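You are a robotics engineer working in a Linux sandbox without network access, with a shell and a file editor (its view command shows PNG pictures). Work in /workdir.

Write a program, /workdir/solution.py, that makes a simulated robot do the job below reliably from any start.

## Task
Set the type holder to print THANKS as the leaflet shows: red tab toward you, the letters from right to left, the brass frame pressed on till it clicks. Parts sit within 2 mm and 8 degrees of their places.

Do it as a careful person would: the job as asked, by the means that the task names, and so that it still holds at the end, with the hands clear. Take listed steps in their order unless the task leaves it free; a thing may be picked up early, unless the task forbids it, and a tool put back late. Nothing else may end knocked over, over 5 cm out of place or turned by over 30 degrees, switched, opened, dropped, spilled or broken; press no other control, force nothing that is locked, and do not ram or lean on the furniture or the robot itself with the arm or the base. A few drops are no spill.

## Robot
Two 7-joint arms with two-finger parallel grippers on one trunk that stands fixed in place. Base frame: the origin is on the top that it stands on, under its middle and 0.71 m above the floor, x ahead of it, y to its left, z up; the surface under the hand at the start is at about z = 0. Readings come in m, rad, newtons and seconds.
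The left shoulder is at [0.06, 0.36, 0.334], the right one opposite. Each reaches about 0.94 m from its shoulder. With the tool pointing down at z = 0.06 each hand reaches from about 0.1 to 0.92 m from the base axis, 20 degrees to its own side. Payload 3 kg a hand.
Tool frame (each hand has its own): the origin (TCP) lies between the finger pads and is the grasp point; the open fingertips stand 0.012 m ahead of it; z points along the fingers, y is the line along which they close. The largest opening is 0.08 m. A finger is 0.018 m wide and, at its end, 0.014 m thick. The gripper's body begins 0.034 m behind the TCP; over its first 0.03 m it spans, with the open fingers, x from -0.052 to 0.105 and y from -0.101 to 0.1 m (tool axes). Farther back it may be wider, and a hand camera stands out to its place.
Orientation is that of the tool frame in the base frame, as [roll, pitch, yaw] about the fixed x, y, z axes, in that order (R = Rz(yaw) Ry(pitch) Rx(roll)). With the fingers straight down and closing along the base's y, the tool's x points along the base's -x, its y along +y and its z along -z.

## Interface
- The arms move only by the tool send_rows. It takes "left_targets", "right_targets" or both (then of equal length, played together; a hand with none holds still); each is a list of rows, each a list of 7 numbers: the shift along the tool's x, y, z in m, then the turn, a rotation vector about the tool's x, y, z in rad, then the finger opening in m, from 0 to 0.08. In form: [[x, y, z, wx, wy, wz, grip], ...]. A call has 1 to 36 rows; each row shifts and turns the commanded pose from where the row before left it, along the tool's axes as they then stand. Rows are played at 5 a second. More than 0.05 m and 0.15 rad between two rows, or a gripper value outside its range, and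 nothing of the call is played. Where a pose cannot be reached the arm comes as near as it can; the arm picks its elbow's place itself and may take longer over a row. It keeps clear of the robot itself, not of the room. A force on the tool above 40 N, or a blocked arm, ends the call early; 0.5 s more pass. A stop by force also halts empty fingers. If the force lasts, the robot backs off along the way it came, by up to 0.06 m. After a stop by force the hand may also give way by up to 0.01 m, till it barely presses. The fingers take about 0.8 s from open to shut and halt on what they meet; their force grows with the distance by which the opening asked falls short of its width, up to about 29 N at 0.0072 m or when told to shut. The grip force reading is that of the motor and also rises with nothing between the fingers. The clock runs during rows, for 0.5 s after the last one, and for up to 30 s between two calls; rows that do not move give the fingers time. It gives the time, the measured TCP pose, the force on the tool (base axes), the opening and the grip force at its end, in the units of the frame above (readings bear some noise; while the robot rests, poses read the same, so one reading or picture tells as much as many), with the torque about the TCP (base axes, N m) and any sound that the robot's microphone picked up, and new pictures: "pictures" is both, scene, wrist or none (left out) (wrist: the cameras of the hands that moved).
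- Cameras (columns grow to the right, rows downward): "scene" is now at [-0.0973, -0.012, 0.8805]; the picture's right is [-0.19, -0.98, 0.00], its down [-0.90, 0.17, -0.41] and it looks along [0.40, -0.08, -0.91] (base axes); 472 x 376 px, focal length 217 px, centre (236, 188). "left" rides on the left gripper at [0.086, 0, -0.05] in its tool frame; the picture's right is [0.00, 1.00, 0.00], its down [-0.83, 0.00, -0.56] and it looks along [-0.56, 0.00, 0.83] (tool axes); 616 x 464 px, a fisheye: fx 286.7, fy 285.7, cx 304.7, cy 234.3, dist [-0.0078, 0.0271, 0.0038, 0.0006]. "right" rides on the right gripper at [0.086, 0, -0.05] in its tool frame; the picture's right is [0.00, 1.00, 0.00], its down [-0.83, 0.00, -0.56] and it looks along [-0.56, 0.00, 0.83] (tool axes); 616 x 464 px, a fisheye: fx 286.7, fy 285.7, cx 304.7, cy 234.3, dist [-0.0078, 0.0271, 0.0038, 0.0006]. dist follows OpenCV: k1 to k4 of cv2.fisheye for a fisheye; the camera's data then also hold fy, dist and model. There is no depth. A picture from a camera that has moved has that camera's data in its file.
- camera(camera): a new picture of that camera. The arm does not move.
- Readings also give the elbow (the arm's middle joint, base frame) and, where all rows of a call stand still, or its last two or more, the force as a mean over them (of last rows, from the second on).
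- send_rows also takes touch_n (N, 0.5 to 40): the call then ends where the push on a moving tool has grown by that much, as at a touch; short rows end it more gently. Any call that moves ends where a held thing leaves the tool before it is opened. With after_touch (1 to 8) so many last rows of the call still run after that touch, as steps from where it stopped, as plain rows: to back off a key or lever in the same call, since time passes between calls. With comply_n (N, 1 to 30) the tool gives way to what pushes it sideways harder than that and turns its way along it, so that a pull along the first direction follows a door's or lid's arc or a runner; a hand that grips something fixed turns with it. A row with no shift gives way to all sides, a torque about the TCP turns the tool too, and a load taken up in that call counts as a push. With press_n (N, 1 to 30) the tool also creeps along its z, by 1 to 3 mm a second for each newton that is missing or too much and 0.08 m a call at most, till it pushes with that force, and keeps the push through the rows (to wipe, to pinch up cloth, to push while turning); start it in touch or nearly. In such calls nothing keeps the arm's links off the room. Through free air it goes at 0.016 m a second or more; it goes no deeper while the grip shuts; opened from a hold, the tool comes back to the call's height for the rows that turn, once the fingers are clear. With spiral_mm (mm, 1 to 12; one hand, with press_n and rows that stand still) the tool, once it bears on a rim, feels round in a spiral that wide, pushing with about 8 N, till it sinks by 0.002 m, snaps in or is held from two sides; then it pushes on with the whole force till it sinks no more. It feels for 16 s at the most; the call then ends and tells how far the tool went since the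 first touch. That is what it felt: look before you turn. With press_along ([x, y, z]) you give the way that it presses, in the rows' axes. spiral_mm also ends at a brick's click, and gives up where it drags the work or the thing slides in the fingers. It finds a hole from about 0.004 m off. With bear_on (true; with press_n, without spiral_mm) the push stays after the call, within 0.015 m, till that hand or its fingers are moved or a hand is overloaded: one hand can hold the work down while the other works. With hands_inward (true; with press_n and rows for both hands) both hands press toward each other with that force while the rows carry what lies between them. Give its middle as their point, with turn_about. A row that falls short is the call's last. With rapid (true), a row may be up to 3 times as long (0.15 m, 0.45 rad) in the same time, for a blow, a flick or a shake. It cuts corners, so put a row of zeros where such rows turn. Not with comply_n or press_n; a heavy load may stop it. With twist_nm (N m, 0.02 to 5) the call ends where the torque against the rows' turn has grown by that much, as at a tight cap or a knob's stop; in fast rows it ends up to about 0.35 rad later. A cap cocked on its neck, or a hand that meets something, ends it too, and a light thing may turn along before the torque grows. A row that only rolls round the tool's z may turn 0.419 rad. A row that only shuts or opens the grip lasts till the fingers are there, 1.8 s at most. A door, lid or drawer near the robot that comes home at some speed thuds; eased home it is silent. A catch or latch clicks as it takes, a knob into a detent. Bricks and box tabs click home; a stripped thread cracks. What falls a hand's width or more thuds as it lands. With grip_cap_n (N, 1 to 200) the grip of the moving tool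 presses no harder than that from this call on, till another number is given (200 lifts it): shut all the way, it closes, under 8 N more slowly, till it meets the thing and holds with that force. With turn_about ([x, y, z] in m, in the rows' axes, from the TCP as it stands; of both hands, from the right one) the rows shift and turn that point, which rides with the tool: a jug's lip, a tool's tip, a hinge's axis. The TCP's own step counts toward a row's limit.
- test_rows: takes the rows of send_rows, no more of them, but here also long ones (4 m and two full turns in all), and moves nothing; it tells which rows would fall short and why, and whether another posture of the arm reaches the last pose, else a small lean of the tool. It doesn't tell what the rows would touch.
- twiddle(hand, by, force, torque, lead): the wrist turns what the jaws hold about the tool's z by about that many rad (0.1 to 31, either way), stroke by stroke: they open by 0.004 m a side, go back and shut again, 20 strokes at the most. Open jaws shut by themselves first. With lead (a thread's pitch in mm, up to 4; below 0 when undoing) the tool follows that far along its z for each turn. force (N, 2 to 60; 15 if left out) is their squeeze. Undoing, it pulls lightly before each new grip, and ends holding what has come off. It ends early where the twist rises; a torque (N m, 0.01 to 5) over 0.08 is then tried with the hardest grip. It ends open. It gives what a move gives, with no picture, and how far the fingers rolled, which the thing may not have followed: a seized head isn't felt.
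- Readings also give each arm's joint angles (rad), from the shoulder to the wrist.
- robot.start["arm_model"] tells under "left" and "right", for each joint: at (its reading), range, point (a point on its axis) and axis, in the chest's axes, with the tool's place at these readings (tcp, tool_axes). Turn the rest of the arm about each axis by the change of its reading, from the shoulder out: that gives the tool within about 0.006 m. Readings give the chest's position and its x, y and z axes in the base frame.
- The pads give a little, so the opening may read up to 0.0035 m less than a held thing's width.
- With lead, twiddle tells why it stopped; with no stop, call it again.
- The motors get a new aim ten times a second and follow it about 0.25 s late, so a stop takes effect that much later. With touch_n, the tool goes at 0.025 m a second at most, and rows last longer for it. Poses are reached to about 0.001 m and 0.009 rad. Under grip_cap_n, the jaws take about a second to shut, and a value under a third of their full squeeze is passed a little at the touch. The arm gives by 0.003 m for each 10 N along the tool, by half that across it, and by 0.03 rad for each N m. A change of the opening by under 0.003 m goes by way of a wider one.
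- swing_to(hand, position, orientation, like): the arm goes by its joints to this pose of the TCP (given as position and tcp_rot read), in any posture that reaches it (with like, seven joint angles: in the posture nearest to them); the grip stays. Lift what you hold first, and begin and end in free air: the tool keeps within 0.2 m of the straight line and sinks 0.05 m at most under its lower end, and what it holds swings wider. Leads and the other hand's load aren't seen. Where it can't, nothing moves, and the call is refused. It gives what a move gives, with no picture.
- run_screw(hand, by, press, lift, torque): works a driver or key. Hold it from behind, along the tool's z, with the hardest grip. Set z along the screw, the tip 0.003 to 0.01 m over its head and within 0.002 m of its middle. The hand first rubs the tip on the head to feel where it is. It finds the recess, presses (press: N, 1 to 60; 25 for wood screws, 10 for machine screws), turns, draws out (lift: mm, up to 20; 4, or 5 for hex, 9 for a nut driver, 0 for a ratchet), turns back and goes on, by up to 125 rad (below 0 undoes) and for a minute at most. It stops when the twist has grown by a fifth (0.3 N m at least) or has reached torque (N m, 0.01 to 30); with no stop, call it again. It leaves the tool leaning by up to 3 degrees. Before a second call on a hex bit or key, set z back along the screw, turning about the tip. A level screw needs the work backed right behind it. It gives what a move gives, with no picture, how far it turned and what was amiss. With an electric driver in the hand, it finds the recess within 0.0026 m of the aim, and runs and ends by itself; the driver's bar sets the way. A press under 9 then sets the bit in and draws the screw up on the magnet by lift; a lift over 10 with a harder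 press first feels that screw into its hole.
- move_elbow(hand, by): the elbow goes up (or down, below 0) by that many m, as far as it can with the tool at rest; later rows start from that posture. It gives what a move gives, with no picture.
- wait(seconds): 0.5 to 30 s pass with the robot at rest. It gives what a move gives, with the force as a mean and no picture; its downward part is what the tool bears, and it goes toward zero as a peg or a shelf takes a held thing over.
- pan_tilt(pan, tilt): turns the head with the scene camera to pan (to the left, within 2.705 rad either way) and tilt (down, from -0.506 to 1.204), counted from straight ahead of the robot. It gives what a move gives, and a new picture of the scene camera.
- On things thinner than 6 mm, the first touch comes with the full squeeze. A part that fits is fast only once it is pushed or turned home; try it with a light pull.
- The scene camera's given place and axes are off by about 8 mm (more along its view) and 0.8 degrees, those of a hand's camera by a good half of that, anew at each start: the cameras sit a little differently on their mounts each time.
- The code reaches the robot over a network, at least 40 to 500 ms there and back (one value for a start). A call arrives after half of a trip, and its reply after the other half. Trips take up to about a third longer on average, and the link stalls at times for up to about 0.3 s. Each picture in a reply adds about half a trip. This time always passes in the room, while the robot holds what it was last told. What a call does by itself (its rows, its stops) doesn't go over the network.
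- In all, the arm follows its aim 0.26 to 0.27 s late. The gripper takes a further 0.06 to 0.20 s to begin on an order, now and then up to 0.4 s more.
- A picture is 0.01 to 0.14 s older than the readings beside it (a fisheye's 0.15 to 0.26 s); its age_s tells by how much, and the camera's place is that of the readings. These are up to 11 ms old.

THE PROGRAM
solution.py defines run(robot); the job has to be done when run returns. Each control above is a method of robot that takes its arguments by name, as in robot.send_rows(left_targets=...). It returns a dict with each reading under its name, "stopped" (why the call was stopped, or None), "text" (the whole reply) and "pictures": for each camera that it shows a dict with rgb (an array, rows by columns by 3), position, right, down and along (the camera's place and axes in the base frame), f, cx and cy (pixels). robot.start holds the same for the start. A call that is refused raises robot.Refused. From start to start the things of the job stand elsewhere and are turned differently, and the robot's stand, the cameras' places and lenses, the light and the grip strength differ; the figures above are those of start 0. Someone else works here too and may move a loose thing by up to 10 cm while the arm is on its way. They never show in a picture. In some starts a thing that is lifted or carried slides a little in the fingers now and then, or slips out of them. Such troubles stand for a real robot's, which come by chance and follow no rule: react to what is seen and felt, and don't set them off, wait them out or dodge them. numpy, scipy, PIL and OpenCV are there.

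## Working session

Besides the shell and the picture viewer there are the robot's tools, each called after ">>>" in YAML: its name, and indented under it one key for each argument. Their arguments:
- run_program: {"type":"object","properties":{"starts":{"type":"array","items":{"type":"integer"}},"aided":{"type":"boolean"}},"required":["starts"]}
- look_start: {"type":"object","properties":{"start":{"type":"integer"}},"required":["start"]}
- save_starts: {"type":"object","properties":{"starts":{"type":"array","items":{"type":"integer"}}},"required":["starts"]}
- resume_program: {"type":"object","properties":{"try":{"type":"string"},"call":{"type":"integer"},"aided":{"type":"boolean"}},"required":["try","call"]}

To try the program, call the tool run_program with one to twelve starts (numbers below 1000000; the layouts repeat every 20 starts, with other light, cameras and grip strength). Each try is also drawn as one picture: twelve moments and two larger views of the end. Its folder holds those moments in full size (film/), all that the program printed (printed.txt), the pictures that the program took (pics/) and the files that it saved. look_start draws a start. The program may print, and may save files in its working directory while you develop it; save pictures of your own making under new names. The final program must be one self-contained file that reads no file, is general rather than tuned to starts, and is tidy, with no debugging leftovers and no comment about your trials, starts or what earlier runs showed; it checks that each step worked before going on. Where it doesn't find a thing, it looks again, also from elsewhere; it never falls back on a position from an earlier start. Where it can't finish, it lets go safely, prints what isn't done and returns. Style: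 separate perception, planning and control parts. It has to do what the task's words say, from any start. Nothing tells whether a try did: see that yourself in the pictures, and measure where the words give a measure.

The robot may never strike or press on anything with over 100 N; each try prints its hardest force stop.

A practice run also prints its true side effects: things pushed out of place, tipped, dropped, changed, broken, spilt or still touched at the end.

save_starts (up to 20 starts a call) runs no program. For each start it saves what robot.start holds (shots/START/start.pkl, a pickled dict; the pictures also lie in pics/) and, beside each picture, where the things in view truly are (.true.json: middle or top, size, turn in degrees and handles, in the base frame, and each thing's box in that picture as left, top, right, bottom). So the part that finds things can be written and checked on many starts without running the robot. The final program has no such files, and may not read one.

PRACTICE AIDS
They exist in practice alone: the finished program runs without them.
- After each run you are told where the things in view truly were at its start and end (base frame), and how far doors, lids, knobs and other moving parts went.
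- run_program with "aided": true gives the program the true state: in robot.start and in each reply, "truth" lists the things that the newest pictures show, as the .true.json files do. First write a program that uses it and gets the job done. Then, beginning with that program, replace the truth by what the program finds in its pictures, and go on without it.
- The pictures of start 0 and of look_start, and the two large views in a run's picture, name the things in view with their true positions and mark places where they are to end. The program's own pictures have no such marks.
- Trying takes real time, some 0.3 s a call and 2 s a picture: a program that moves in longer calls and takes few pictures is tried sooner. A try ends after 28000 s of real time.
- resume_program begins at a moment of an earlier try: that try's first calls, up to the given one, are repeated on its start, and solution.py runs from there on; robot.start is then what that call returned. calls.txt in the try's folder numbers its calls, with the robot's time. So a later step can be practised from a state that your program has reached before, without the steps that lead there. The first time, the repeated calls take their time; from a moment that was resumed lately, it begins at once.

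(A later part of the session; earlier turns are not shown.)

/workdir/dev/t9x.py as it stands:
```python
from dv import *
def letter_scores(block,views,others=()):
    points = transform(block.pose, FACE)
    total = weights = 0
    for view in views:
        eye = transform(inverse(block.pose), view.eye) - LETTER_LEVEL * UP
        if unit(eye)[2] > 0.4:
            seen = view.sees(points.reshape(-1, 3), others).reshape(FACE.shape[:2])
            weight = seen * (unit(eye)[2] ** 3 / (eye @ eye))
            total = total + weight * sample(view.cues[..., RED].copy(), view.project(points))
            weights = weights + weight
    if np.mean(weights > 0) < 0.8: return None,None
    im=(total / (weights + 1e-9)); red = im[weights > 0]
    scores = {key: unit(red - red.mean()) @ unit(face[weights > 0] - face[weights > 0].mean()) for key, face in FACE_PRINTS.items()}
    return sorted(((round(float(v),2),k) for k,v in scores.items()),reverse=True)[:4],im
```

```bash
cd /workdir && cat src/h_scene.py src/hh_tracking.py src/i_reach.py src/m_survey.py src/n_job.py
```

```text
# =============================================================================
# Perception: the whole scene
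# =============================================================================
LEAFLET_WIDTH, LEAFLET_HEIGHT = 0.43, 0.28
LEAST_CLUTTER = 10 * MM


class Trouble(Exception):
    """A step did not go as planned; the scene has to be looked at afresh."""


@dataclass
class Scene:
    """What stands where. A thing that a hand holds is listed where it was taken from."""

    grid: Grid
    clutter: np.ndarray
    board: Thing
    holder: Thing
    frame: Thing
    blocks: list = field(default_factory=list)
    filled: set = field(default_factory=set)

    @property
    def seated(self):
        return [Thing(BLOCK, self.holder.pose @ pocket(index), WORD[index]) for index in self.filled]

    def things(self, *without):
        loose = [thing for thing in (self.board, self.holder, self.frame, *self.blocks) if thing not in without]
        return loose + (self.seated if self.holder in loose else [])

    def near(self, thing, *without):
        """The other things that may hide a part of it."""
        return [other for other in self.things(thing, self.board, *without)
                if other.gap_to(thing.position[None])[0] < 0.12]

    def replace(self, old, new):
        self.blocks = [new if block is old else block for block in self.blocks]
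        self.holder, self.frame = (new if thing is old else thing for thing in (self.holder, self.frame))


def seat_error(thing, seat, half_turn):
    """The largest distance of a corner from where it is when the thing is seated."""
    turns = (0, np.pi) if half_turn else (0,)
    here = transform(thing.pose, thing.shape.corners)
    return min(np.linalg.norm(transform(seat @ turn(z=angle), thing.shape.corners) - here, axis=1).max()
               for angle in turns)


def is_seated(block, holder, index):
    return (block.letter == WORD[index] and
            seat_error(block, holder.pose @ pocket(index), block.letter in HALF_TURN_LETTERS) < 2.5 * MM)


def frame_is_on(frame, holder):
    seat = holder.pose @ FRAME_SEAT
    heights = transform(inverse(seat) @ frame.pose, FRAME.corners)[:, 2] - FRAME.corners[:, 2]
    return seat_error(frame, seat, True) < 5 * MM and heights.max() < 2 * MM


def levelled(thing):
    """The thing without a tilt that is only noise."""
    if tilt_of(thing.pose) > 2 * DEG:
        return thing
    return thing.at(pose(thing.position) @ turn(z=yaw_of(thing.pose)))


def stood_level(block, views, others):
    """A block that is seen nearly upright, set level on the table or the board if that fits."""
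    floor = BOARD_HEIGHT * (block.position[2] > POCKET_DEPTH + BOARD_HEIGHT / 2)
    level = block.at(pose([*block.position[:2], floor + POCKET_DEPTH]) @ turn(z=yaw_of(block.pose)))
    if tilt_of(block.pose) > 10 * DEG or distance(level.pose, block.pose) > 3 * MM:
        return block
    views = nearest_views(block.position, views, 6)
    level = fit(level, views, RESTING, others, (3, 2, 2))
    return level if agreement(level, views, others) > 0.8 * agreement(block, views, others) else block


def leaflet_heights(points, grid, board):
    """The heights of the leaning leaflet, from the plane that most high points lie on."""
    heights = np.zeros(grid.shape, np.float32)
    points = points[(points[:, 2] > 20 * MM) & (board.gap_to(points * (1, 1, 0)) > 30 * MM)]
    best = np.zeros(0, bool)
    for picks in np.random.default_rng(0).integers(len(points) or 1, size=(300 * (len(points) > 0), 3)):
        normal = unit(np.cross(*(points[picks[1:]] - points[picks[0]])))
        if 0.1 < abs(normal[2]) < 0.8:
            best = max(best, np.abs((points - points[picks[0]]) @ normal) < 2.5 * MM, key=np.sum)
    if best.sum() < 600:
        return heights
    middle = points[best].mean(0)
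    normal = np.linalg.svd(points[best] - middle, full_matrices=False)[2][2]
    along = unit(np.cross(normal, UP))
    along *= np.sign((middle - board.position) @ along)
    near_end = np.percentile((points[best] - middle) @ along, 0.5) - 25 * MM
    cells = grid.cells() - middle
    beside = (cells @ along > near_end) & (cells @ along < near_end + LEAFLET_WIDTH + 0.03)
    return np.clip(10 * MM - cells @ normal / normal[2], 0, LEAFLET_HEIGHT).astype(np.float32) * beside


def unexplained(points, things):
    """Whether each point lies apart from all of the things."""
    apart = np.ones(len(points), bool)
    for thing in things:
        apart &= thing.gap_to(points) > 4.5 * MM
    return apart


def clutter_heights(points, grid):
    """A height map from stray edge points; what stands high is taken to widen downward."""
    company = cKDTree(points).query_ball_point(points, 5 * MM, return_length=True)
    points = points[company >= np.where(points[:, 2] > 20 * MM, 22, 8)]
    heights = grid.highest(np.c_[points[:, :2], np.maximum(points[:, 2] + MM, LEAST_CLUTTER)])
    cone = np.where(heights > 40 * MM, heights, 0)
    for _ in range(int(0.05 / grid.cell)):
        cone = np.maximum(cone, grid.grown(cone, grid.cell) - 2.2 * grid.cell)
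    return np.maximum(heights, cone)


def is_plausible(block, others):
    """It neither floats nor sinks into something else."""
    skin = block.skin
    solid = [other for other in others if other.shape is not HOLDER or tilt_of(block.pose) > 20 * DEG]
    sunk = any(np.mean(other.gap_to(skin) == 0) > 0.25 for other in solid)
    borne = block.bottom < 15 * MM or any(other.gap_to(skin).min() < 3 * MM for other in others)
    return borne and not sunk and block.bottom > -4 * MM


def pocket_block(holder, index, views, others):
    """The block that stands in a pocket, if one does."""
    guess = Thing(BLOCK, holder.pose @ pocket(index))
    views = nearest_views(transform(guess.pose, LETTER_LEVEL * UP), views, 4)
    block, _ = read_letter(guess, views, others)
    if block.letter is None:
        return None
    return fit(block, views, spread(2, 3, 3, 3), others, (3, 2, 2))


def read_scene(views, grid, board):
    """Everything on the table, from views all over it."""
    coarse = Grid(grid.cells().mean((0, 1)), np.array(grid.shape) * grid.cell / 2, 3 * MM)
    frame = find_large(FRAME, views, coarse, 27 * MM)
    holder = find_large(HOLDER, views, coarse, 34 * MM)
    if frame and frame.bottom > 16 * MM and not (holder and distance(holder.pose, frame.pose) > 0.03):
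        holder = holder_under(frame, views)
    if not (frame and holder):
        raise Trouble("the holder or the frame is not to be seen")
    scene = Scene(grid, None, board, levelled(holder), frame)
    for index in range(len(WORD)):
        block = pocket_block(scene.holder, index, views, scene.things(board))
        if block and is_seated(block, scene.holder, index):
            scene.filled.add(index)

    points, cues = edge_points(views, grid, np.r_[-6:54:2, 54:130:3] * MM)
    leaflet = leaflet_heights(points, grid, board)
    stray = (grid.read(grid.grown(leaflet, 6 * MM), points) == 0) & unexplained(points, scene.things())
    taken = np.maximum(leaflet, grid.highest(np.vstack([thing.skin for thing in scene.things()])))
    for seed in block_seeds(points[stray], cues[stray], views, grid, taken)[:16]:
        if board.gap_to(seed[None])[0] < 0.2 and all(block.gap_to(seed[None])[0] > 6 * MM
                                                     for block in scene.blocks):
            score, block = find_block(seed, views, scene.things(board))
            if score > 0.42 and is_plausible(block, scene.things()):
                scene.blocks.append(stood_level(block, views, scene.things(board)))
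    # The like edges of neighbouring pockets match each other and show as points in the air.
    over_holder = holder.gap_to(points * (1, 1, 0) + holder.position[2] * UP) < MM
    points = points[stray & ~over_holder & unexplained(points, scene.blocks) & (points[:, 2] > -3 * MM)]
    scene.clutter = np.maximum(leaflet, clutter_heights(points, grid))
    return scene


def holder_under(frame, views):
    """The holder that the frame lies on, told by its red tab."""
    guesses = [Thing(HOLDER, levelled(frame).pose @ inverse(FRAME_SEAT) @ turn(z=angle)) for angle in (0, np.pi)]
    tab = surface_points(box(20, (-32, -29), (-16, -16)), 2 * MM)

    def redness(holder):
        return sum(sample(view.cues, view.project(transform(holder.pose, tab)))[:, RED].mean() for view in views)

    holder = max(guesses, key=redness)
    holder.pose[2, 3] = HOLDER_HEIGHT + BOARD_HEIGHT * (frame.bottom > 20 * MM)
    return holder


# =============================================================================
# Perception: following a known thing in a single close view
# =============================================================================
NEARLY_RESTING = spread(4, 0.25, 2, 6)
LEAST_SCORE = {BLOCK: 0.35, HOLDER: 0.55, FRAME: 0.45}


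def score_of(thing, view, others):
    return (block_score if thing.shape is BLOCK else agreement)(thing, [view], others)


def find_again(thing, view, others, span=5 * MM, yaws=(0,)):
    """The thing as the view shows it near where it should be; Trouble if it is not there."""
    prior = RESTING if tilt_of(thing.pose) < DEG else NEARLY_RESTING
    guesses = [thing, snap(thing, [view], span, yaws)]
    found = [fit(guess, [view], prior, others, (5, 4, 3, 2, 2)) for guess in guesses]
    scores = [score_of(each, view, others) for each in found]
    if max(scores) < LEAST_SCORE[thing.shape]:
        raise Trouble(f"the {thing.shape.name} is not where it was")
    return found[int(scores[1] > scores[0] + 0.05)]


def reread(thing, view, others):
    """A block with its letter as a close view shows it, if that leaves no doubt."""
    if thing.shape is not BLOCK:
        return thing
    block, sureness = read_letter(thing, [view], others)
    return block if block.letter and (sureness or 0) > 0.86 else thing


def find_held(held, view):
    """How a thing lies between the fingers, in the tool's frame; it may have slid down or turned."""
    level_axes = turn(z=yaw_of(view.tool @ FINGERS_DOWN))[:3, :3]
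    play = np.r_[np.array([0.5, 0.4, 2.5]) * MM, np.array([0.3, 5, 0.3]) * DEG]
    prior = block_diag(level_axes.T, level_axes.T) / play[:, None]
    found = []
    for drop, angle in itertools.product((0, 3, 6), (0, -8, 8)):
        guess = held.at(raised(view.tool @ turn(y=angle * DEG) @ held.pose, -drop * MM))
        guess = fit(guess, [view], prior, reaches=(6, 4, 3, 2))
        found.append((agreement(guess, [view]) - 0.004 * drop - 0.002 * abs(angle), guess))
    score, best = max(found, key=lambda pair: pair[0])
    if score < 0.3:
        raise Trouble(f"the {held.shape.name} is not seen between the fingers")
    return best.at(inverse(view.tool) @ best.pose)


# =============================================================================
# Planning: where an arm can go
# =============================================================================
class Reach:
    """A rough model of an arm's reach, for ranking poses and for turning the right way round."""

    WRIST_BACK, WRIST_ASIDE = 0.207, 0.088

    def __init__(self, start, side):
        chest = pose(start["chest position"], np.transpose(start["chest axes"]))
        shoulders = {name: transform(chest, start["arm_model"][name]["point"][1]) for name in ("left", "right")}
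        self.shoulder = shoulders.pop(side)
        self.other_shoulder, = shoulders.values()
        self.outward = 1 if side == "left" else -1

    def easy_yaw(self, tool):
        """The hand's yaw at this place with the last joint in the middle of its range."""
        way = tool[..., :3, 3] - self.shoulder
        return np.arctan2(way[..., 1], way[..., 0]) - self.outward * 45 * DEG

    def yaw(self, tool):
        easy = self.easy_yaw(tool)
        return easy + wrap(yaw_of(tool @ FINGERS_DOWN) - easy)

    def strain(self, tool):
        """0 for an easy pose, 1 at the end of the arm's reach."""
        along = tool[..., :3, 2]
        back = tool[..., :3, 3] - self.WRIST_BACK * along
        inward = (self.shoulder - back) * (1, 1, 0)
        aside = unit(inward - along * (inward * along).sum(-1, keepdims=True))
        span = np.linalg.norm(back + self.WRIST_ASIDE * aside - self.shoulder, axis=-1)
        twist = np.abs(self.yaw(tool) - self.easy_yaw(tool)) / DEG
        apart = np.linalg.norm((back - self.other_shoulder)[..., :2], axis=-1)
        return np.max([0 * span, (0.3 - span) / 0.08, (span - 0.62) / 0.08, (twist - 105) / 35,
                       (0.32 - apart) / 0.13, (0.2 - back[..., 0]) / 0.15], 0)

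    def cost(self, tool):
        strain = self.strain(tool)
        return np.where(strain < 1.15, 1.5 * strain ** 2, np.inf)

    def stages(self, start, end, step, angle):
        """Poses on the straight way to the end, the last one included."""
        yaws = np.array([self.yaw(start), self.yaw(end)])
        tilts = np.array([offset(turn(z=yaw), tool @ FINGERS_DOWN)[3:] for yaw, tool in zip(yaws, (start, end))])
        turning = np.hypot(yaws[1] - yaws[0], np.linalg.norm(tilts[1] - tilts[0]))
        count = int(np.ceil(max(distance(start, end) / step, turning / angle, 1)))
        shares = [np.array([1 - share, share]) for share in np.arange(1, count + 1) / count]
        return [pose(share @ (start[:3, 3], end[:3, 3])) @ turn(z=share @ yaws)
                @ turn(*share @ tilts) @ FINGERS_DOWN for share in shares]

    def parking(self):
        return tool_pose((self.shoulder[0] + 0.28, self.shoulder[1] + self.outward * 0.24, 0.42))


def camera_at(lens_mount, eye, yaw, pitch):
    """The tool pose that puts the camera at the eye."""
    tool = tool_pose((0, 0, 0), yaw, pitch)
    return placed(tool, eye - transform(tool, lens_mount[:3, 3]))


def aimed_at(lens_mount, target, yaw, pitch, away):
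    """The tool pose from which the camera looks straight at the target."""
    along = (tool_pose((0, 0, 0), yaw, pitch) @ lens_mount)[:3, 2]
    return camera_at(lens_mount, target - away * along, yaw, pitch)


# =============================================================================
# The job: looking round
# =============================================================================
# Camera places for a survey: ahead of and outward from the board's middle, height, and pitch.
SURVEY_PLACES = [(-0.04, 0.19, 0.31, 22), (0.11, 0.19, 0.31, 20), (0.15, 0.055, 0.32, 18),
                 (0.04, 0.07, 0.31, 28), (-0.07, 0.05, 0.28, 18)]


class Surveyor:
    """Takes the pictures from which the whole scene is read."""

    def __init__(self, arms):
        self.arms = arms
        self.board = None

    def find_board(self):
        """Look from high up, from one place after another, till the board is seen."""
        for arm, (ahead, aside) in itertools.product(self.arms, [(0.36, 0.05), (0.36, 0.3), (0.55, 0.15)]):
            view = arm.look(tool_pose((ahead, aside * arm.reach.outward, 0.42), pitch=25 * DEG))
            grid = Grid(view.eye, 0.5, 5 * MM)
            found = match_colours(BOARD, mean_cues([view], grid, BOARD_HEIGHT), grid, BOARD_HEIGHT)
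            arm.park()
            if found:
                return Thing(BOARD, found[0])
        raise Trouble("the board is not to be seen")

    def overview(self, arm, jitter):
        middle, views = self.board.position * (1, 1, 0), []
        for ahead, aside, height, pitch in SURVEY_PLACES:
            eye = middle + (ahead, aside * arm.reach.outward, height) + jitter
            tool = camera_at(arm.lens.mount, eye, 0, pitch * DEG)
            if not views:
                arm.move(placed(tool, [*tool[:2, 3], TRAVEL_HEIGHT]))
            views.append(arm.look(tool))
        return views

    def calibrate(self, arm, views):
        """Add views of the holder from other sides and correct the camera's mount by them."""
        grid = Grid(self.board.position, 0.3, 3 * MM)
        found = match_colours(HOLDER, mean_cues(views, grid, 32 * MM), grid, 34 * MM)
        if not found:
            raise Trouble("the holder is not to be seen")
        holder = Thing(HOLDER, found[0])
        for yaws in ((20, 40), (80, 100), (140, 160)):
            poses = [aimed_at(arm.lens.mount, holder.position, -arm.reach.outward * yaw * DEG, pitch * DEG, 0.22)
                     for yaw in yaws for pitch in (15, 25, 35, 45)]
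            tool = min(poses, key=arm.reach.strain)
            if arm.can_follow([tool]):
                views.append(arm.look(tool))
        calibrate(arm.lens, holder, views)

    def survey(self, jitter=(0, 0, 0)):
        for arm in self.arms:
            arm.park()
            arm.lens = arm.lens or arm.look().lens
        self.board = self.board or self.find_board()
        views = []
        for arm in self.arms:
            own = self.overview(arm, jitter)
            if not arm.lens.calibrated:
                self.calibrate(arm, own)
            arm.park()
            views += own
        self.board = find_large(BOARD, views, Grid(self.board.position, 0.3, 4 * MM), BOARD_HEIGHT)
        if self.board is None:
            raise Trouble("the board is not to be seen")
        near, far = 0.09, self.board.position[0] + 0.38
        grid = Grid(((near + far) / 2, self.board.position[1]), ((far - near) / 2, 0.37), 1.5 * MM)
        return read_scene(views, grid, self.board)


# =============================================================================
# The job: step by step
# =============================================================================
MOST_SURVEYS, MOST_STEPS_PER_PART, MOST_REACH_TESTS = 14, 10, 40


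def kind_of(arm, tool):
    """The same for poses that are much alike."""
    return arm.side, *np.round(np.r_[3 * tool[:3, :2].ravel(), tool[:3, 3] / 0.05])


def is_at(thing, places):
    return any(np.linalg.norm(thing.position - place) < 6 * MM for place in places)


class Job:
    def __init__(self, robot):
        self.robot = robot
        self.arms = [Arm(robot, side) for side in ("right", "left")]
        self.surveyor = Surveyor(self.arms)
        self.scene = self.mover = self.target = None
        self.looked_at, self.troubled_at, self.failed_poses = [], [], []

    def make_way_for(self, arm):
        for other in self.arms:
            if other is not arm:
                other.park()
        arm.unwind()

    def carry_out(self, planner, plans):
        """Carry out the first of the plans that its arm can reach; whether there was one."""
        ruled_out = set(self.failed_poses)
        for plan in plans:
            take, leave = plan.thing.pose @ plan.hold, plan.goal @ plan.hold
            if len(ruled_out) > MOST_REACH_TESTS:
                break
            if kind_of(plan.arm, take) in ruled_out or kind_of(plan.arm, leave) in ruled_out:
                continue
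            self.make_way_for(plan.arm)
            mover = Mover(self.scene, planner.terrain, plan)
            if mover.can_reach(take, leave):
                self.mover, self.target = mover, plan.thing
                mover.carry_out()
                return True
            ruled_out.add(kind_of(plan.arm, leave if mover.can_reach(take) else take))
        return False

    def advance(self, thing):
        """Take the thing one stage nearer to its place; whether a way was found."""
        planner = Planner(self.scene, self.arms, thing)
        if thing.shape is HOLDER:
            return self.carry_out(planner, planner.shift_plans())
        seats = seats_for(self.scene.holder, thing)
        if thing.shape is FRAME:
            return self.carry_out(planner, planner.to_seats(seats))
        return self.carry_out(planner, planner.block_plans(seats, direct=bool(thing.letter)))

    def clear_around(self, things):
        """Set aside the nearest part of the stamp that lies close to one of the things."""
        scene = self.scene
        gaps = {other: min(other.gap_to(thing.skin[::20]).min() for thing in things)
                for other in (*self.word_blocks(), scene.frame) if other not in things}
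        for other in sorted((other for other in gaps if gaps[other] < 0.05), key=gaps.get):
            planner = Planner(scene, self.arms, other)
            plans = (planner.shift_plans(0.05) if other.shape is FRAME
                     else planner.block_plans(seats_for(scene.holder, other), direct=False))
            if self.carry_out(planner, plans):
                return True
        return False

    def missing_letters(self):
        return [letter for index, letter in enumerate(WORD) if index not in self.scene.filled]

    def word_blocks(self):
        """The loose blocks that are needed or, being unread, may be."""
        return [block for block in self.scene.blocks if block.letter in (None, *self.missing_letters())]

    def read_next_letter(self):
        """Look closely at a block whose letter is unread or seen twice; whether there was one."""
        scene = self.scene
        letters = [block.letter for block in scene.blocks + scene.seated]
        for block in scene.blocks:
            if (block.letter and letters.count(block.letter) == 1) or is_at(block, self.looked_at):
                continue
            self.looked_at.append(block.position)
            planner = Planner(scene, self.arms, block)
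            for arm, tool in planner.letter_views()[:3]:
                self.make_way_for(arm)
                route = Terrain(scene).route(arm.reach, arm.aim, tool, FULL_OPENING)
                if arm.can_follow(route):
                    arm.opening = FULL_OPENING
                    view, others = arm.look(*route), scene.near(block)
                    with contextlib.suppress(Trouble):
                        scene.replace(block, reread(find_again(block, view, others), view, others))
                    return True
        return False

    def step(self):
        """One move of the job, in its order: the holder, the letters, the frame."""
        scene, missing = self.scene, self.missing_letters()
        if not holder_is_ready(scene):
            things = [scene.holder]
        elif missing:
            things = [block for block in scene.blocks if block.letter == missing[0]]
            if not things and self.read_next_letter():
                return
            things = things or [block for block in self.word_blocks() if not block.letter]
        else:
            things = [scene.frame]
        if not things:
            raise Trouble(f"the {missing[0]} is not to be seen")
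        if not (any(map(self.advance, things)) or self.clear_around(things) or self.clear_around([scene.holder])):
            self.failed_poses = []
            raise Trouble(f"there is no way to take the {things[0].shape.name}")

    def is_done(self):
        return not self.missing_letters() and frame_is_on(self.scene.frame, self.scene.holder)

    def drop_ghosts(self):
        """Forget an unread block that is one too many and could not be found or gripped before."""
        for block in self.word_blocks():
            surplus = len(self.word_blocks()) > len(self.missing_letters())
            if surplus and not block.letter and is_at(block, self.troubled_at):
                self.scene.blocks.remove(block)

    def learn_from_trouble(self):
        if self.target:
            self.troubled_at.append(self.target.position)
        mover = self.mover
        if mover and mover.trying is not None:
            self.failed_poses.append(kind_of(mover.arm, mover.trying))
        elif mover and mover.is_holding:
            self.failed_poses.append(kind_of(mover.arm, mover.plan.goal @ mover.plan.hold))

    def work(self, jitter):
        self.scene = self.surveyor.survey(jitter)
        self.looked_at, steps = [], 0
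        self.drop_ghosts()
        while not self.is_done():
            if steps == MOST_STEPS_PER_PART:
                raise Trouble("the job is making no headway")
            missing, steps = self.missing_letters(), steps + 1
            self.step()
            if self.missing_letters() != missing:
                self.failed_poses, steps = [], 0

    def clear_hands(self):
        """Put back what is held and park both hands, as far as that can be done."""
        actions = ([self.mover.put_back] if self.mover else []) + [arm.park for arm in self.arms]
        self.mover = self.target = None
        for action in actions:
            with contextlib.suppress(Trouble, self.robot.Refused):
                action()

    def run(self):
        jitters = np.random.default_rng(0).uniform(-1, 1, (MOST_SURVEYS, 3)) * (0.03, 0.03, 0.01)
        for jitter in jitters:
            try:
                self.work(jitter * (self.scene is not None))
                self.clear_hands()
                print(f"Done: the holder is set for {WORD} and the frame is on.")
                return
            except (Trouble, self.robot.Refused, ValueError) as trouble:
                print(f"Looking again: {trouble}")
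                self.learn_from_trouble()
                self.clear_hands()
        missing = self.missing_letters() if self.scene else WORD
        print(f"Not done: letters not set: {' '.join(missing) or 'none'}; the frame is not on.")


def run(robot):
    Job(robot).run()
```

```bash
cd /workdir && cat src/j_planning.py; cat dev/hook_log.py
```

```text
# =============================================================================
# Planning: room for the hand
# =============================================================================
@dataclass
class Part:
    """Points on a moving part, how far its skin may lie from them, and the room it wants."""

    points: np.ndarray
    slack: float
    wanted: float


def skin_of(solids, spacing):
    return np.vstack([surface_points(solid, spacing) for solid in solids])


@functools.cache
def hand_parts(width, opening):
    """The fingers over their whole stroke, the hand and the wrist."""
    both = np.concatenate([finger_solids(width), finger_solids(opening)], 1)
    fingers = np.stack([both.min(1), both.max(1)], 1)
    tips = np.vstack([skin_of(fingers[::3], 3.3 * MM), skin_of(fingers, 7 * MM)])
    return [Part(tips, 0, 4 * MM), Part(skin_of(HAND_SOLIDS, 12 * MM), 5 * MM, 10 * MM),
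            Part(skin_of(WRIST_SOLIDS, 40 * MM), 12 * MM, 20 * MM)]


class Terrain:
    """The scene as a height map, grown by several radii to tell how near things come."""

    RADII = np.array([0, 1.5, 3, 6, 12, 24]) * MM
    ASIDE = np.float32([0, 0.8, 2.3, 4.5, 9, 18]) * MM
    LEAST_ROOM = 0.38

    def __init__(self, scene, *without):
        self.grid = scene.grid
        skins = np.vstack([thing.skin for thing in scene.things(*without)])
        self.heights = np.maximum(scene.clutter, self.grid.highest(skins))
        self.layers = np.dstack([self.grid.grown(self.heights, radius) for radius in self.RADII])

    def room(self, tools, part, every=1):
        """For each pose, the part's distance from everything as a share of what it wants."""
        points = transform(tools, part.points[::every]).astype(np.float32)
        above = np.maximum(points[..., 2:] - self.grid.read(self.layers, points), 0)
        aside = np.maximum(self.ASIDE - np.float32(part.slack), 0)
        return np.sqrt((above ** 2 + aside ** 2).reshape(len(tools), -1).min(1)) / part.wanted

    def risk(self, tools, parts):
        """For each pose, a cost for lack of room; infinite where the hand does not fit."""
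        risks = np.zeros(len(tools))
        for every, part in itertools.product((23, 5, 1), parts):
            fitting = np.flatnonzero(risks < np.inf)
            for chunk in np.split(fitting, range(200, len(fitting), 200)) if len(fitting) else []:
                room = self.room(tools[chunk], part, every)
                lack = 2 * ramp(room, 1, 0) ** 2 * (every == 1)
                risks[chunk] += np.where(room < self.LEAST_ROOM, np.inf, lack)
        return risks

    def shows(self, point, eye):
        line = point + np.linspace(0.06, 1, 60)[:, None] * (eye - point)
        return (line[:, 2] > self.grid.read(self.heights, line)).all()

    def route(self, reach, start, end, opening, held=None):
        """Up, across and down to the end, no higher than is needed."""
        fingers, *others = hand_parts(opening, opening)
        parts = [Part(fingers.points[::3], 5 * MM, 15 * MM), *others]
        if held:
            parts.append(Part(transform(held.pose, skin_of(held.shape.solids, 7 * MM)), 9 * MM, 15 * MM))
        for height in np.arange(min(start[2, 3], end[2, 3]), 0.4, 0.02):
            up, over = (raised(tool, max(height - tool[2, 3], 0)) for tool in (start, end))
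            way = np.array(reach.stages(up, over, 12 * MM, 6 * DEG))
            if all(self.room(way, part).min() > 0.85 for part in parts):
                break
        return [up] * (distance(start, up) > MM) + [over] * (distance(over, end) > MM) + [end]


# =============================================================================
# Planning: grips
# =============================================================================
PAD_MIDDLE = 3.5 * MM
PAD = surface_points(box(16, 0, (-4, 11)), 2.5 * MM)
PAD_RIM = surface_points(box(21, 0, (-8, 13.5)), 1.5 * MM)
STEEPEST_HAND = 58 * DEG


@dataclass
class Grips:
    """Tool poses in a thing's own frame that share a width and an opening, and their costs."""

    width: float
    opening: float
    holds: np.ndarray
    costs: np.ndarray

    @property
    def parts(self):
        return hand_parts(self.width, self.opening)

    def costing(self, more):
        """With these costs added, and without the grips that they rule out."""
        costs = self.costs + more
        return Grips(self.width, self.opening, self.holds[costs < np.inf], costs[costs < np.inf])


def covered(solids, axis, points):
    """For each point and box, whether the box lies behind the point along the axis."""
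    inside = (points[..., None, :] >= solids[:, 0]) & (points[..., None, :] <= solids[:, 1])
    return np.delete(inside, axis, -1).all(-1)


def pinches(solids, axis, angles, spots):
    """Grips across an axis, with the pads' middle at each spot and turned by each angle."""
    closing = [turn(z=np.pi / 2), np.eye(4), turn(x=np.pi / 2)][axis]
    turns = [closing @ turn(y=angle * DEG) @ turn(z=flip) @ FINGERS_DOWN @ shift(z=-PAD_MIDDLE)
             for angle in angles for flip in (0, np.pi)]
    holds = np.array([pose(spot) @ turned for spot in spots for turned in turns])
    sizes = (solids[:, 1] - solids[:, 0])[:, axis]
    widths = (covered(solids, axis, transform(holds, PAD_RIM)).any(1) * sizes).max(1)
    touching = covered(solids, axis, transform(holds, PAD)) & (sizes == widths[:, None])[:, None]
    contact = touching.any(2).mean(1)
    costs = np.where(contact > 0.28, 1.2 * (1 - contact), np.inf)
    return [Grips(width, width + 2 * play, holds, costs).costing(np.where(widths == width, extra, np.inf))
            for width in np.unique(sizes) for play, extra in ((6 * MM, 0), (2.5 * MM, 0.6))]


def spots_at(x, y, z):
    return np.array(list(itertools.product(x, y, z))) * MM


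@functools.cache
def grips_of(shape):
    if shape is BLOCK:
        across, along, angles = (-6, -3, 0, 3, 6), np.arange(-9.5, 15, 3), range(0, 360, 5)
        wood, whole = shape.solids[:2], np.array([box(13, 15, (-12, 16))])
        upright = [pinches(wood, 0, angles, spots_at([0], across, along)),
                   pinches(wood, 1, angles, spots_at(across, [0], along))]
        lengthwise = pinches(whole, 2, angles[::3], spots_at(across, across, [2]))
        groups = sum(upright, []) + [grips.costing(1) for grips in lengthwise]
    else:
        depths = (2, 0.5, -1.5, -3.5)
        groups = pinches(shape.solids[:1], 1, range(-20, 21, 5), spots_at(range(-30, 31, 10), [0], depths))
    return [grips.costing(np.abs(grips.holds[:, 0, 3]) / (40 * MM)) for grips in groups if len(grips.holds)]


@functools.cache
def askew_grips():
    """Grips with the hand rolled against the block's faces: loose, but they fit in tight places."""
    rolls = [shift(z=PAD_MIDDLE) @ turn(x=roll * DEG) @ shift(z=-PAD_MIDDLE) for roll in (-20, -12, 12, 20)]
    roomy = [grips for grips in grips_of(BLOCK) if grips.opening - grips.width > 10 * MM]
    return [Grips(grips.width, grips.width + 15 * MM, grips.holds @ roll, grips.costs + 2)
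            for grips in roomy for roll in rolls]


def backed_off(tool, by):
    """The tool drawn back upward, keeping between the planes of its fingers."""
    across = tool[:3, 1]
    return pose(by * unit(UP - across * across[2])) @ tool


# =============================================================================
# Planning: moving a thing
# =============================================================================
TAB_TOWARD_ROBOT = turn(z=-np.pi / 2)
STANDING = np.eye(4)
LYING = [turn(y=90 * DEG), turn(y=-90 * DEG), turn(x=103 * DEG), turn(x=-103 * DEG)]
# How far a standing block may lean about its x and its y axis and still fall back.
TIPPING = np.array([37, 29]) * DEG
SAFE_COST = 2.9


@dataclass
class Plan:
    """An arm grips the thing at hold and lets it go at goal; it then comes to rest."""

    cost: float
    arm: "Arm"
    thing: Thing
    grips: Grips
    hold: np.ndarray
    goal: np.ndarray
    rest: np.ndarray
    is_final: bool = False


def by_cost(plans):
    return sorted(plans, key=lambda plan: plan.cost)


def over_board(board, points, margin):
    inside = np.abs(transform(inverse(board.pose), points)) < BOARD.solids[0, 1] - margin
    return inside[..., :2].all(-1)


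def seats_for(holder, thing):
    """The poses in which a block or the frame is in its place; any pocket for an unread block."""
    if thing.shape is FRAME:
        seat, half_turn = holder.pose @ FRAME_SEAT, True
    else:
        letter = thing.letter or HALF_TURN_LETTERS[0]
        seat, half_turn = holder.pose @ pocket(WORD.index(letter)), letter in HALF_TURN_LETTERS
    return [seat] + [seat @ turn(z=np.pi)] * half_turn


def holder_is_ready(scene):
    """The tab points toward the robot, and no pocket hangs over the board's edge."""
    holder = scene.holder
    pockets = transform(holder.pose, [pocket(index)[:3, 3] for index in range(len(WORD))])
    borne = holder.bottom < 3 * MM or over_board(scene.board, pockets, 6 * MM).all()
    turned = np.linalg.norm(offset(placed(TAB_TOWARD_ROBOT, holder.position), holder.pose)[3:])
    return borne and tilt_of(holder.pose) < 2 * DEG and turned < 15 * DEG


class Planner:
    """Finds ways to move one thing, cheapest first."""

    def __init__(self, scene, arms, thing, *ignored):
        self.scene, self.arms, self.thing = scene, arms, thing
        self.terrain = Terrain(scene, thing, *ignored)

    def fitted(self, grips, thing_pose, steepest):
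        """The grips for which the hand has room with the thing at this pose."""
        lean = tilt_of(thing_pose @ grips.holds @ FINGERS_DOWN) / steepest
        grips = grips.costing(np.where(lean <= 1, 0.3 * lean ** 2, np.inf))
        return grips.costing(self.terrain.risk(thing_pose @ grips.holds, grips.parts))

    def to_seats(self, seats, start=None):
        """Plans that put the thing straight into one of the seats."""
        start = self.thing.pose if start is None else start
        plans = []
        for seat, grips in itertools.product(seats, grips_of(self.thing.shape)):
            grips = self.fitted(self.fitted(grips, seat, 21 * DEG), start, STEEPEST_HAND)
            for arm in self.arms:
                own = grips.costing(arm.reach.cost(start @ grips.holds) + arm.reach.cost(seat @ grips.holds))
                plans += [Plan(cost, arm, self.thing, grips, hold, seat, seat, True)
                          for cost, hold in zip(own.costs, own.holds)]
        return by_cost(plans)

    def free_places(self, lie, yaws, step, margin):
        """Poses of the thing on free parts of the board, and a cost for being hemmed in."""
        board, shape = self.scene.board, self.thing.shape
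        height = board.position[2] - transform(lie, shape.corners)[:, 2].min()
        spots = transform(board.pose, Grid((0, 0), BOARD.solids[0, 1, :2], step).cells().reshape(-1, 3))
        places = np.array([pose([*spot[:2], height]) @ turn(z=yaw) @ lie for spot in spots for yaw in yaws])
        places = places[over_board(board, transform(places, shape.corners), margin).all(1)]
        outline = transform(places, skin_of(shape.solids, 10 * MM))
        blocked = self.terrain.grid.read(self.terrain.layers, outline).max(1) > board.position[2] + 2 * MM
        costs = blocked @ (0, 0, 0, 0, 0.8, 0.4)
        return places[~blocked[:, 3]], costs[~blocked[:, 3]]

    def releases(self, start, lie, choice, leans):
        """Grips, each with a lean at which to let go, that suit a bare board: cheapest first."""
        found, floor = [], self.scene.board.position[2]
        for grips in choice:
            grips = self.fitted(grips, start, STEEPEST_HAND)
            grips = grips.costing(np.min([arm.reach.cost(start @ grips.holds) for arm in self.arms], 0))
            for (cost, hold), lean in itertools.product(zip(grips.costs, grips.holds), leans):
                tipping = TIPPING[np.abs(hold[:2, 1]).argmax()]
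                leaning = turn(*lean * hold[:3, 1])
                tool = lie @ leaning @ hold
                if abs(lean) < tipping - 7 * DEG and tilt_of(tool @ FINGERS_DOWN) < STEEPEST_HAND:
                    lowest = transform(lie @ leaning, self.thing.shape.corners)[:, 2].min()
                    tips, hand = (transform(tool, part.points)[:, 2].min() - lowest for part in grips.parts[:2])
                    if tips > 2 * MM and hand + floor > 4 * MM:
                        cost += 2 * (lean / tipping) ** 2
                        bare = 2 * ramp(tips, 4 * MM, 0) ** 2 + ramp(hand, 10 * MM, -floor)
                        found.append((cost + bare, cost, grips, hold, leaning, lowest))
        kinds = {}
        for _, *release in sorted(found, key=lambda release: release[0]):
            kinds.setdefault(np.round(4 * (release[3] @ release[2])[:3, :3]).tobytes(), release)
        return list(kinds.values())

    def onto_board(self, start, releases, places, place_costs):
        """Plans that set the thing down so that it comes to rest at one of the places."""
        plans = []
        for cost, grips, hold, leaning, lowest in releases[:10]:
            goals = places @ leaning
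            goals[:, 2, 3] = self.scene.board.position[2] - lowest
            tools = goals @ hold
            strains = np.array([arm.reach.cost(start @ hold) + arm.reach.cost(tools) for arm in self.arms])
            costs = cost + place_costs + strains.min(0)
            chosen = np.argsort(costs)[:min(1500, np.isfinite(costs).sum())]
            costs = costs[chosen] + self.terrain.risk(tools[chosen], grips.parts)
            for total, index in sorted(zip(costs[costs < np.inf], chosen[costs < np.inf]))[:40]:
                arm = self.arms[strains[:, index].argmin()]
                plans.append(Plan(total, arm, self.thing, grips, hold, goals[index], places[index]))
        return by_cost(plans)

    def block_onto_board(self, start, lie, askew=False):
        choice, leans = (askew_grips(), [0]) if askew else (grips_of(BLOCK), np.arange(-28, 29, 4) * DEG)
        releases = self.releases(start, lie, choice, leans)
        if not releases:
            return []
        places = self.free_places(lie, np.arange(0, 360, 15) * DEG, 15 * MM, 10 * MM)
        return self.onto_board(start, releases, *places)

    def leads_on(self, plan, seats):
        """From where the plan leaves the block, there is a safe way one stage further."""
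        if plan.is_final:
            return True
        standing = tilt_of(plan.rest) < DEG
        later = self.to_seats(seats, plan.rest) if standing else self.block_onto_board(plan.rest, STANDING)
        return bool(later) and later[0].cost < SAFE_COST - 0.3

    def block_plans(self, seats, direct):
        """Into a seat, else stood up, else laid in the open; plans with little room come last."""
        start, risky = self.thing.pose, []
        if direct:
            risky = self.to_seats(seats)
            yield from (plan for plan in risky if plan.cost < SAFE_COST)
        for askew, lies in itertools.product((False, True), ([STANDING], LYING)):
            plans = by_cost(plan for lie in lies
                            for plan in self.block_onto_board(start, lie, askew)[:40 // len(lies) ** 2])
            yield from (plan for plan in plans if plan.cost < SAFE_COST and self.leads_on(plan, seats))
            risky += plans
        yield from (plan for plan in by_cost(risky) if plan.cost >= SAFE_COST and self.leads_on(plan, seats))

    def shift_plans(self, least=0.0):
        """Plans that set the holder or the frame level on the board, near where it is."""
        start, shape = self.thing.pose, self.thing.shape
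        yaws = [yaw_of(TAB_TOWARD_ROBOT)] if shape is HOLDER else np.arange(0, 360, 30) * DEG
        places, costs = self.free_places(STANDING, yaws, 6 * MM, -6 * MM)
        way = np.linalg.norm(places[:, :2, 3] - start[:2, 3], axis=1)
        costs += np.where(way < least, np.inf, way / (30 * MM))
        return self.onto_board(start, self.releases(start, STANDING, grips_of(shape), [0]), places, costs)

    def letter_views(self):
        """Arms and tool poses from which the camera faces the block's letter, best first."""
        face, normal = transform(self.thing.pose, LETTER_LEVEL * UP), self.thing.pose[:3, 2]
        terrain, found = Terrain(self.scene), []
        for arm in self.arms:
            tools = np.array([aimed_at(arm.lens.mount, face, yaw * DEG, pitch * DEG, 0.15)
                              for yaw in range(0, 360, 15) for pitch in (-30, -15, 0, 15)])
            eyes = (tools @ arm.lens.mount)[:, :3, 3]
            facing = unit(eyes - face) @ normal
            risks = terrain.risk(raised(tools, -15 * MM), hand_parts(FULL_OPENING, FULL_OPENING))
            costs = np.where(facing > 0.5, 3 * (1 - facing), np.inf) + arm.reach.cost(tools) + risks
            found += [(cost, arm, tool) for cost, tool, eye in zip(costs, tools, eyes)
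                      if cost < np.inf and self.terrain.shows(face, eye)]
        return [view[1:] for view in sorted(found, key=lambda view: view[0])]




# ---------------- dev hooks ----------------
import pickle, time as _time
_LOG=open('log.txt','w'); _T=[0.0]; _TR={}; _N=[0]; _V=[0]
def L(*a): print(f'[{_N[0]} {_T[0]:.0f}s]',*a,file=_LOG,flush=True)
def _mm(v): return np.round(np.asarray(v)*1e3,1).tolist()
def _d6(a,b): o=offset(a,b); return f'{_mm(o[:3])} {np.round(o[3:]/DEG,1).tolist()}'
class _Counting:
    def __init__(s,r): s._r=r; s.start=r.start; s.Refused=r.Refused
    def __getattr__(s,n):
        f=getattr(s._r,n)
        def g(**k):
            _N[0]+=1; r=f(**k)
            if n=='test_rows':
                if 'fall short' in r['text']: L('  test:',r['text'][:170])
                return r
            _T[0]=r.get('time_s',_T[0])
            for t in r.get('truth') or []: _TR[t['name']]=t
            extra=[l for l in r['text'].split('\n') if l.startswith(('stopped','heard','the right tool','the left tool')) or 'out of reach' in l]
            if extra or n!='send_rows': L('  >>',n,' | '.join(e[:125] for e in extra),'F',[r[h+'_contact_force'] for h in ('left','right') if h+'_targets' in k])
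            return r
        return g
def _pv(v): return (v.rgb.astype('u1'),v.tool,v.gap,dict(vars(v.lens)))
def _pt(t): return (t.shape.name,t.pose,t.letter)
def _dump(kind,view,**k):
    _V[0]+=1; pickle.dump(dict(view=_pv(view),**k),open(f'v{_V[0]:03d}_{kind}.pkl','wb')); return _V[0]
def _truth(t):
    c=transform(t.pose,{BLOCK:[0,0,.002],HOLDER:[0,0,-.011],FRAME:[0,0,-.007]}[t.shape])
    o=[x for x in _TR.values() if t.shape.name in x['name']]
    if not o: return ''
    x=min(o,key=lambda x:np.linalg.norm(c-x['centre'])); return f"truth {x['name'][:8]} {_mm(c-x['centre'])} tilt {x.get('tilt')}"
_rs=read_scene; _S=[0]
def read_scene(views,grid,board):
    ls=list(dict.fromkeys(v.lens for v in views)); _S[0]+=1
    pickle.dump(dict(views=[(ls.index(v.lens),v.rgb.astype('u1'),v.tool,v.gap) for v in views],lens=[vars(l) for l in ls],board=board.pose,truth=dict(_TR)),open('sv.pkl' if _S[0]==1 else f'sv{_S[0]}.pkl','wb'))
    sc=_rs(views,grid,board)
    L('SCENE filled',sc.filled,'holder',_mm(sc.holder.position),round(yaw_of(sc.holder.pose)/DEG,1),'frame',_mm(sc.frame.position),' '.join(f'{b.letter}@{b.position[0]*1e3:.0f},{b.position[1]*1e3:.0f},{b.position[2]*1e3:.0f}t{tilt_of(b.pose)/DEG:.0f}' for b in sc.blocks))
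    return sc
_fa=find_again
def find_again(thing,view,others,*a,**k):
    n=_dump('again',view,thing=_pt(thing),others=[_pt(o) for o in others],a=a,k=k)
    try: r=_fa(thing,view,others,*a,**k)
    except Trouble: L(f'  v{n} again',thing.shape.name,'FAILED',_truth(thing)); raise
    L(f'  v{n} again',thing.shape.name,'%.2f'%score_of(r,view,others),_d6(thing.pose,r.pose),_truth(r)); return r
_fh=find_held
def find_held(held,view):
    n=_dump('held',view,thing=_pt(held))
    r=_fh(held,view); w=r.at(view.tool@r.pose)
    L(f'  v{n} held','%.2f'%agreement(w,[view]),_d6(np.eye(4),r.pose@inverse(held.pose)),'gap %.1f'%(view.gap*1e3),_truth(w)); return r
_co=Mover.carry_out
def _carry(s):
    p=s.plan; t=p.thing.pose@p.hold; g=p.goal@p.hold; pit=lambda t: np.degrees(np.arcsin(t[2,0]))
    L(f"PLAN {p.thing.shape.name} {p.thing.letter} tilt{tilt_of(p.thing.pose)/DEG:.0f} {p.arm.side} c{p.cost:.1f} w{p.grips.width*1e3:.0f}/{p.grips.opening*1e3:.0f} y{p.arm.reach.yaw(t)/DEG:.0f}p{pit(t):.0f}>y{p.arm.reach.yaw(g)/DEG:.0f}p{pit(g):.0f}",'SEAT' if p.is_final else f"lean{np.linalg.norm(offset(p.rest,p.goal)[3:])/DEG:.0f} rest{tilt_of(p.rest)/DEG:.0f} at {_mm(p.rest[:2,3])}")
    _co(s)
Mover.carry_out=_carry
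_pi=Mover.press_in
def _press(s,tool,*a):
    r=_pi(s,tool,*a); L('  pressed',_mm(s.arm.tool[:3,3]-tool[:3,3]),r); return r
Mover.press_in=_press
_pb=pocket_block
def pocket_block(holder,index,views,others):
    r=_pb(holder,index,views,others)
    if len(views)==1: L('  pocket',index,r and (r.letter,round(seat_error(r,holder.pose@pocket(index),True)*1e3,1)))
    return r
_fo=frame_is_on
def frame_is_on(f,h):
    r=_fo(f,h)
    if distance(f.pose,h.pose)<.02: L('  frame_is_on',r,_d6(h.pose@FRAME_SEAT,f.pose))
    return r
_ti=Trouble.__init__
def _tinit(s,*a): _ti(s,*a); L('TROUBLE',*a)
Trouble.__init__=_tinit
_run=run
def run(robot):
    t0=_time.time(); _run(_Counting(robot)); L('END real %.0f s'%(_time.time()-t0))
_lt=Job.learn_from_trouble
def _learn(s):
    import sys,traceback
    if not isinstance(sys.exc_info()[1],Trouble): L('TROUBLE EXC',traceback.format_exc())
    _lt(s)
Job.learn_from_trouble=_learn
_rr=reread
def reread(t,v,o):
    r=_rr(t,v,o)
    if r.letter!=t.letter: L('  READ',t.letter,'->',r.letter)
    return r
```

```bash
cd /workdir && cat dev/ed.py dev/dv.py dev/t13.py dev/t12.py; ls runs | tail -30; ls runs/018_start1 | head -80
```

```text
def sub(f,a,b):
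    f='/workdir/src/'+f; s=open(f).read(); assert s.count(a)==1,(f,a,s.count(a)); open(f,'w').write(s.replace(a,b))
import sys; sys.path[:0]=['/workdir','/workdir/dev']
from lib import *
import lib, pickle, time
from data import load
from mont import mont
np.set_printoptions(precision=3,suppress=True,linewidth=200)
def toolof(d,h): return pose(d[h+'_position'],Rotation.from_euler('xyz',d[h+'_tcp_rot']).as_matrix())
def views_of(L):
    t,h,d=L[0]; lens=Lens(d['pictures'][h],toolof(d,h))
    V=[View(lens,d['pictures'][h]['rgb'],toolof(d,h),d[h+'_finger_gap']) for t,h,d in L]
    for v,l in zip(V,L): v.tag=l[0]
    return lens,V
def crop(view,things,centre=None,half=60,k=4,others=()):
    c=view.project(np.array(centre if centre is not None else things[0].position)); 
    M=np.array([[k,0,k*(half-c[0])],[0,k,k*(half-c[1])]])
    im=cv2.convertScaleAbs(cv2.warpAffine(view.rgb[...,::-1],M,(2*half*k,2*half*k),flags=cv2.INTER_CUBIC),alpha=1.4)
    for t in things:
        e=visible_edges(t,view,others)
        for u in view.project(transform(t.pose,e.points)): cv2.circle(im,tuple((M@np.r_[u,1]*16).astype(int)),16,(255,255,0),-1,cv2.LINE_AA,4)
    return im
def save(ims,cols,name='a'): cv2.imwrite(f'/workdir/v/{name}.png',mont(ims,cols))
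def calibrated(s):
    st,L,th=load(s); lens,V=views_of(L); lens.mount,H,F,B=pickle.load(open(f'/workdir/data/cal{s}.pkl','rb')); lens.calibrated=True
    [v.update() for v in V]
    return V,th,Thing(HOLDER,H),Thing(FRAME,F),Thing(BOARD,B)
def hcol(h):
    u=np.interp(h,[0,.012,.04,.08,.2],[0,70,170,220,255]).astype('u1'); im=cv2.applyColorMap(u,cv2.COLORMAP_TURBO); im[h<-.005]=0; return im
def ortho(V,g,z):
    S=[sample(v.rgb,v.pixels_of(g,z)) for v in V]; W=[sample(v.shown,v.pixels_of(g,z))[...,None] for v in V]
    return cv2.convertScaleAbs((sum(s*w for s,w in zip(S,W))/(sum(W)+1e-3))[...,::-1],alpha=1.3)
import glob,os
def sv(s):
    f=f'/workdir/data/sv{s}.pkl'
    if not os.path.exists(f): os.system(f"cp {sorted(glob.glob(f'/workdir/runs/*_start{s}/sv.pkl'))[-1]} {f}")
    d=pickle.load(open(f,'rb')); lenses=[]
    for l in d['lens']:
        o=Lens.__new__(Lens); o.__dict__.update(l); lenses.append(o)
    return [View(lenses[k],rgb,tool,gap) for k,rgb,tool,gap in d['views']],Thing(BOARD,d['board']),d['truth']
def pack(sc): return dict(grid=sc.grid,clutter=sc.clutter,board=sc.board.pose,holder=sc.holder.pose,frame=sc.frame.pose,blocks=[(b.pose,b.letter) for b in sc.blocks],filled=sc.filled)
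def unpack(d): return Scene(d['grid'],d['clutter'],Thing(BOARD,d['board']),Thing(HOLDER,d['holder']),Thing(FRAME,d['frame']),[Thing(BLOCK,p,l) for p,l in d['blocks']],set(d['filled']))
def scene_of(s): return unpack(pickle.load(open(f'/workdir/data/scene{s}.pkl','rb')))
def draw_scene(sc,k=1.0):
    h=np.maximum(sc.clutter,sc.grid.highest(np.vstack([t.skin for t in sc.things()]))); h=np.where(h>0,h,-1)
    return cv2.resize(hcol(h)[::-1,::-1],None,fx=k,fy=k,interpolation=0)
SH={s.name:s for s in (BLOCK,HOLDER,FRAME,BOARD)}
def ut(t): return Thing(SH[t[0]],t[1],t[2])
def uv(v):
    o=Lens.__new__(Lens); o.__dict__.update(v[3]); return View(o,v[0],v[1],v[2])
def rec(run,n):
    d=pickle.load(open(glob.glob(f'/workdir/runs/{run}/v{n:03d}_*.pkl')[0],'rb')); d['view']=uv(d['view']); d['thing']=ut(d['thing']); d['others']=[ut(o) for o in d.get('others',[])]; return d
def svf(f):
    d=pickle.load(open(f,'rb')); lenses=[]
    for l in d['lens']:
        o=Lens.__new__(Lens); o.__dict__.update(l); lenses.append(o)
    B=Thing(BOARD,d['board']); near, far = 0.09, B.position[0] + 0.38
    g = Grid(((near + far) / 2, B.position[1]), ((far - near) / 2, 0.37), 1.5 * MM)
    return [View(lenses[k],rgb,tool,gap) for k,rgb,tool,gap in d['views']],g,B,d['truth']
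from dv import *
from t9x import letter_scores
ims=[]
for run,n,i in (('018_start1',31,3),):
    d=rec(run,n); v=d['view']; H=find_again(d['thing'],v,d['others'],*d['a'],**d['k']); g=Thing(BLOCK,H.pose@pocket(i))
    print(len(nearest_views(transform(g.pose,LETTER_LEVEL*UP),[v],4)), letter_scores(g,[v],d['others'][1:])[0])
    ims+= [crop(v,[H,g],g.position,half=80,k=3), crop(v,[],g.position,half=80,k=3)]
save(ims,2)
from dv import *
from t7 import show
import types
def arms_for(f,s):
    st=pickle.load(open(f'/workdir/shots/{s%20}/start.pkl','rb')); d=pickle.load(open(f,'rb')); out=[]
    for side,l in zip(('right','left'),d['lens']):
        o=Lens.__new__(Lens); o.__dict__.update(l); out.append(types.SimpleNamespace(side=side,reach=Reach(st,side),lens=o))
    return out
if __name__=='__main__':
    sc=unpack(pickle.load(open('/workdir/data/sc_017_start16_sv3.pkl','rb'))); arms=arms_for('/workdir/runs/017_start16/sv5.pkl',16)
    b=next(b for b in sc.blocks if tilt_of(b.pose)>1 and b.position[1]<0)
    for n in (9,16,20,30,40):
        d=rec('017_start16',n); t=find_again(d['thing'],d['view'],d['others'],*d['a'],**d['k']); t.letter='H'; sc.replace(b,t); b=t
        pl=Planner(sc,arms,b); seats=seats_for(sc.holder,b)
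        P=pl.block_onto_board(b.pose,STANDING); print(n,b.position,[(show(p),pl.leads_on(p,seats)) for p in P[:2]])
        P=pl.block_onto_board(d['thing'].pose,STANDING); print('  planned',d['thing'].position,[(show(p),pl.leads_on(p,seats)) for p in P[:2]])
    print([(x.letter,x.position) for x in sc.blocks])
    a=draw_scene(sc,1.5); b=draw_scene(unpack(pickle.load(open('/workdir/data/sc_017_start16_sv5.pkl','rb'))),1.5)
    save([a,cv2.resize(b,a.shape[1::-1])],2)
012_start16
012_start17
012_start18
012_start19
013_start13
013_start3
014_start0
014_start1
014_start2
014_start4
014_start5
014_start6
014_start7
014_start8
014_start9
015_start0
015_start4
016_start0
017_start11
017_start12
017_start16
017_start3
018_start1
018_start13
018_start17
018_start2
018_start5
018_start9
019_start5
020_start5
calls.txt
film
film.png
log.txt
pics
printed.txt
solution.py
sv.pkl
sv2.pkl
sv3.pkl
sv4.pkl
v001_again.pkl
v002_again.pkl
v003_again.pkl
v004_again.pkl
v005_again.pkl
v006_held.pkl
v007_again.pkl
v008_again.pkl
v009_again.pkl
v010_again.pkl
v011_again.pkl
v012_held.pkl
v013_again.pkl
v014_again.pkl
v015_again.pkl
v016_held.pkl
v017_again.pkl
v018_again.pkl
v019_again.pkl
v020_again.pkl
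v021_again.pkl
v022_again.pkl
v023_again.pkl
v024_again.pkl
v025_again.pkl
v026_again.pkl
v027_again.pkl
v028_again.pkl
v029_held.pkl
v030_again.pkl
v031_again.pkl
v032_again.pkl
v033_again.pkl
v034_again.pkl
v035_again.pkl
v036_again.pkl
v037_again.pkl
v038_again.pkl
v039_held.pkl
v040_again.pkl
v041_again.pkl
v042_again.pkl
v043_held.pkl
v044_again.pkl
v045_again.pkl
v046_again.pkl
v047_held.pkl
v048_again.pkl
v049_again.pkl
```

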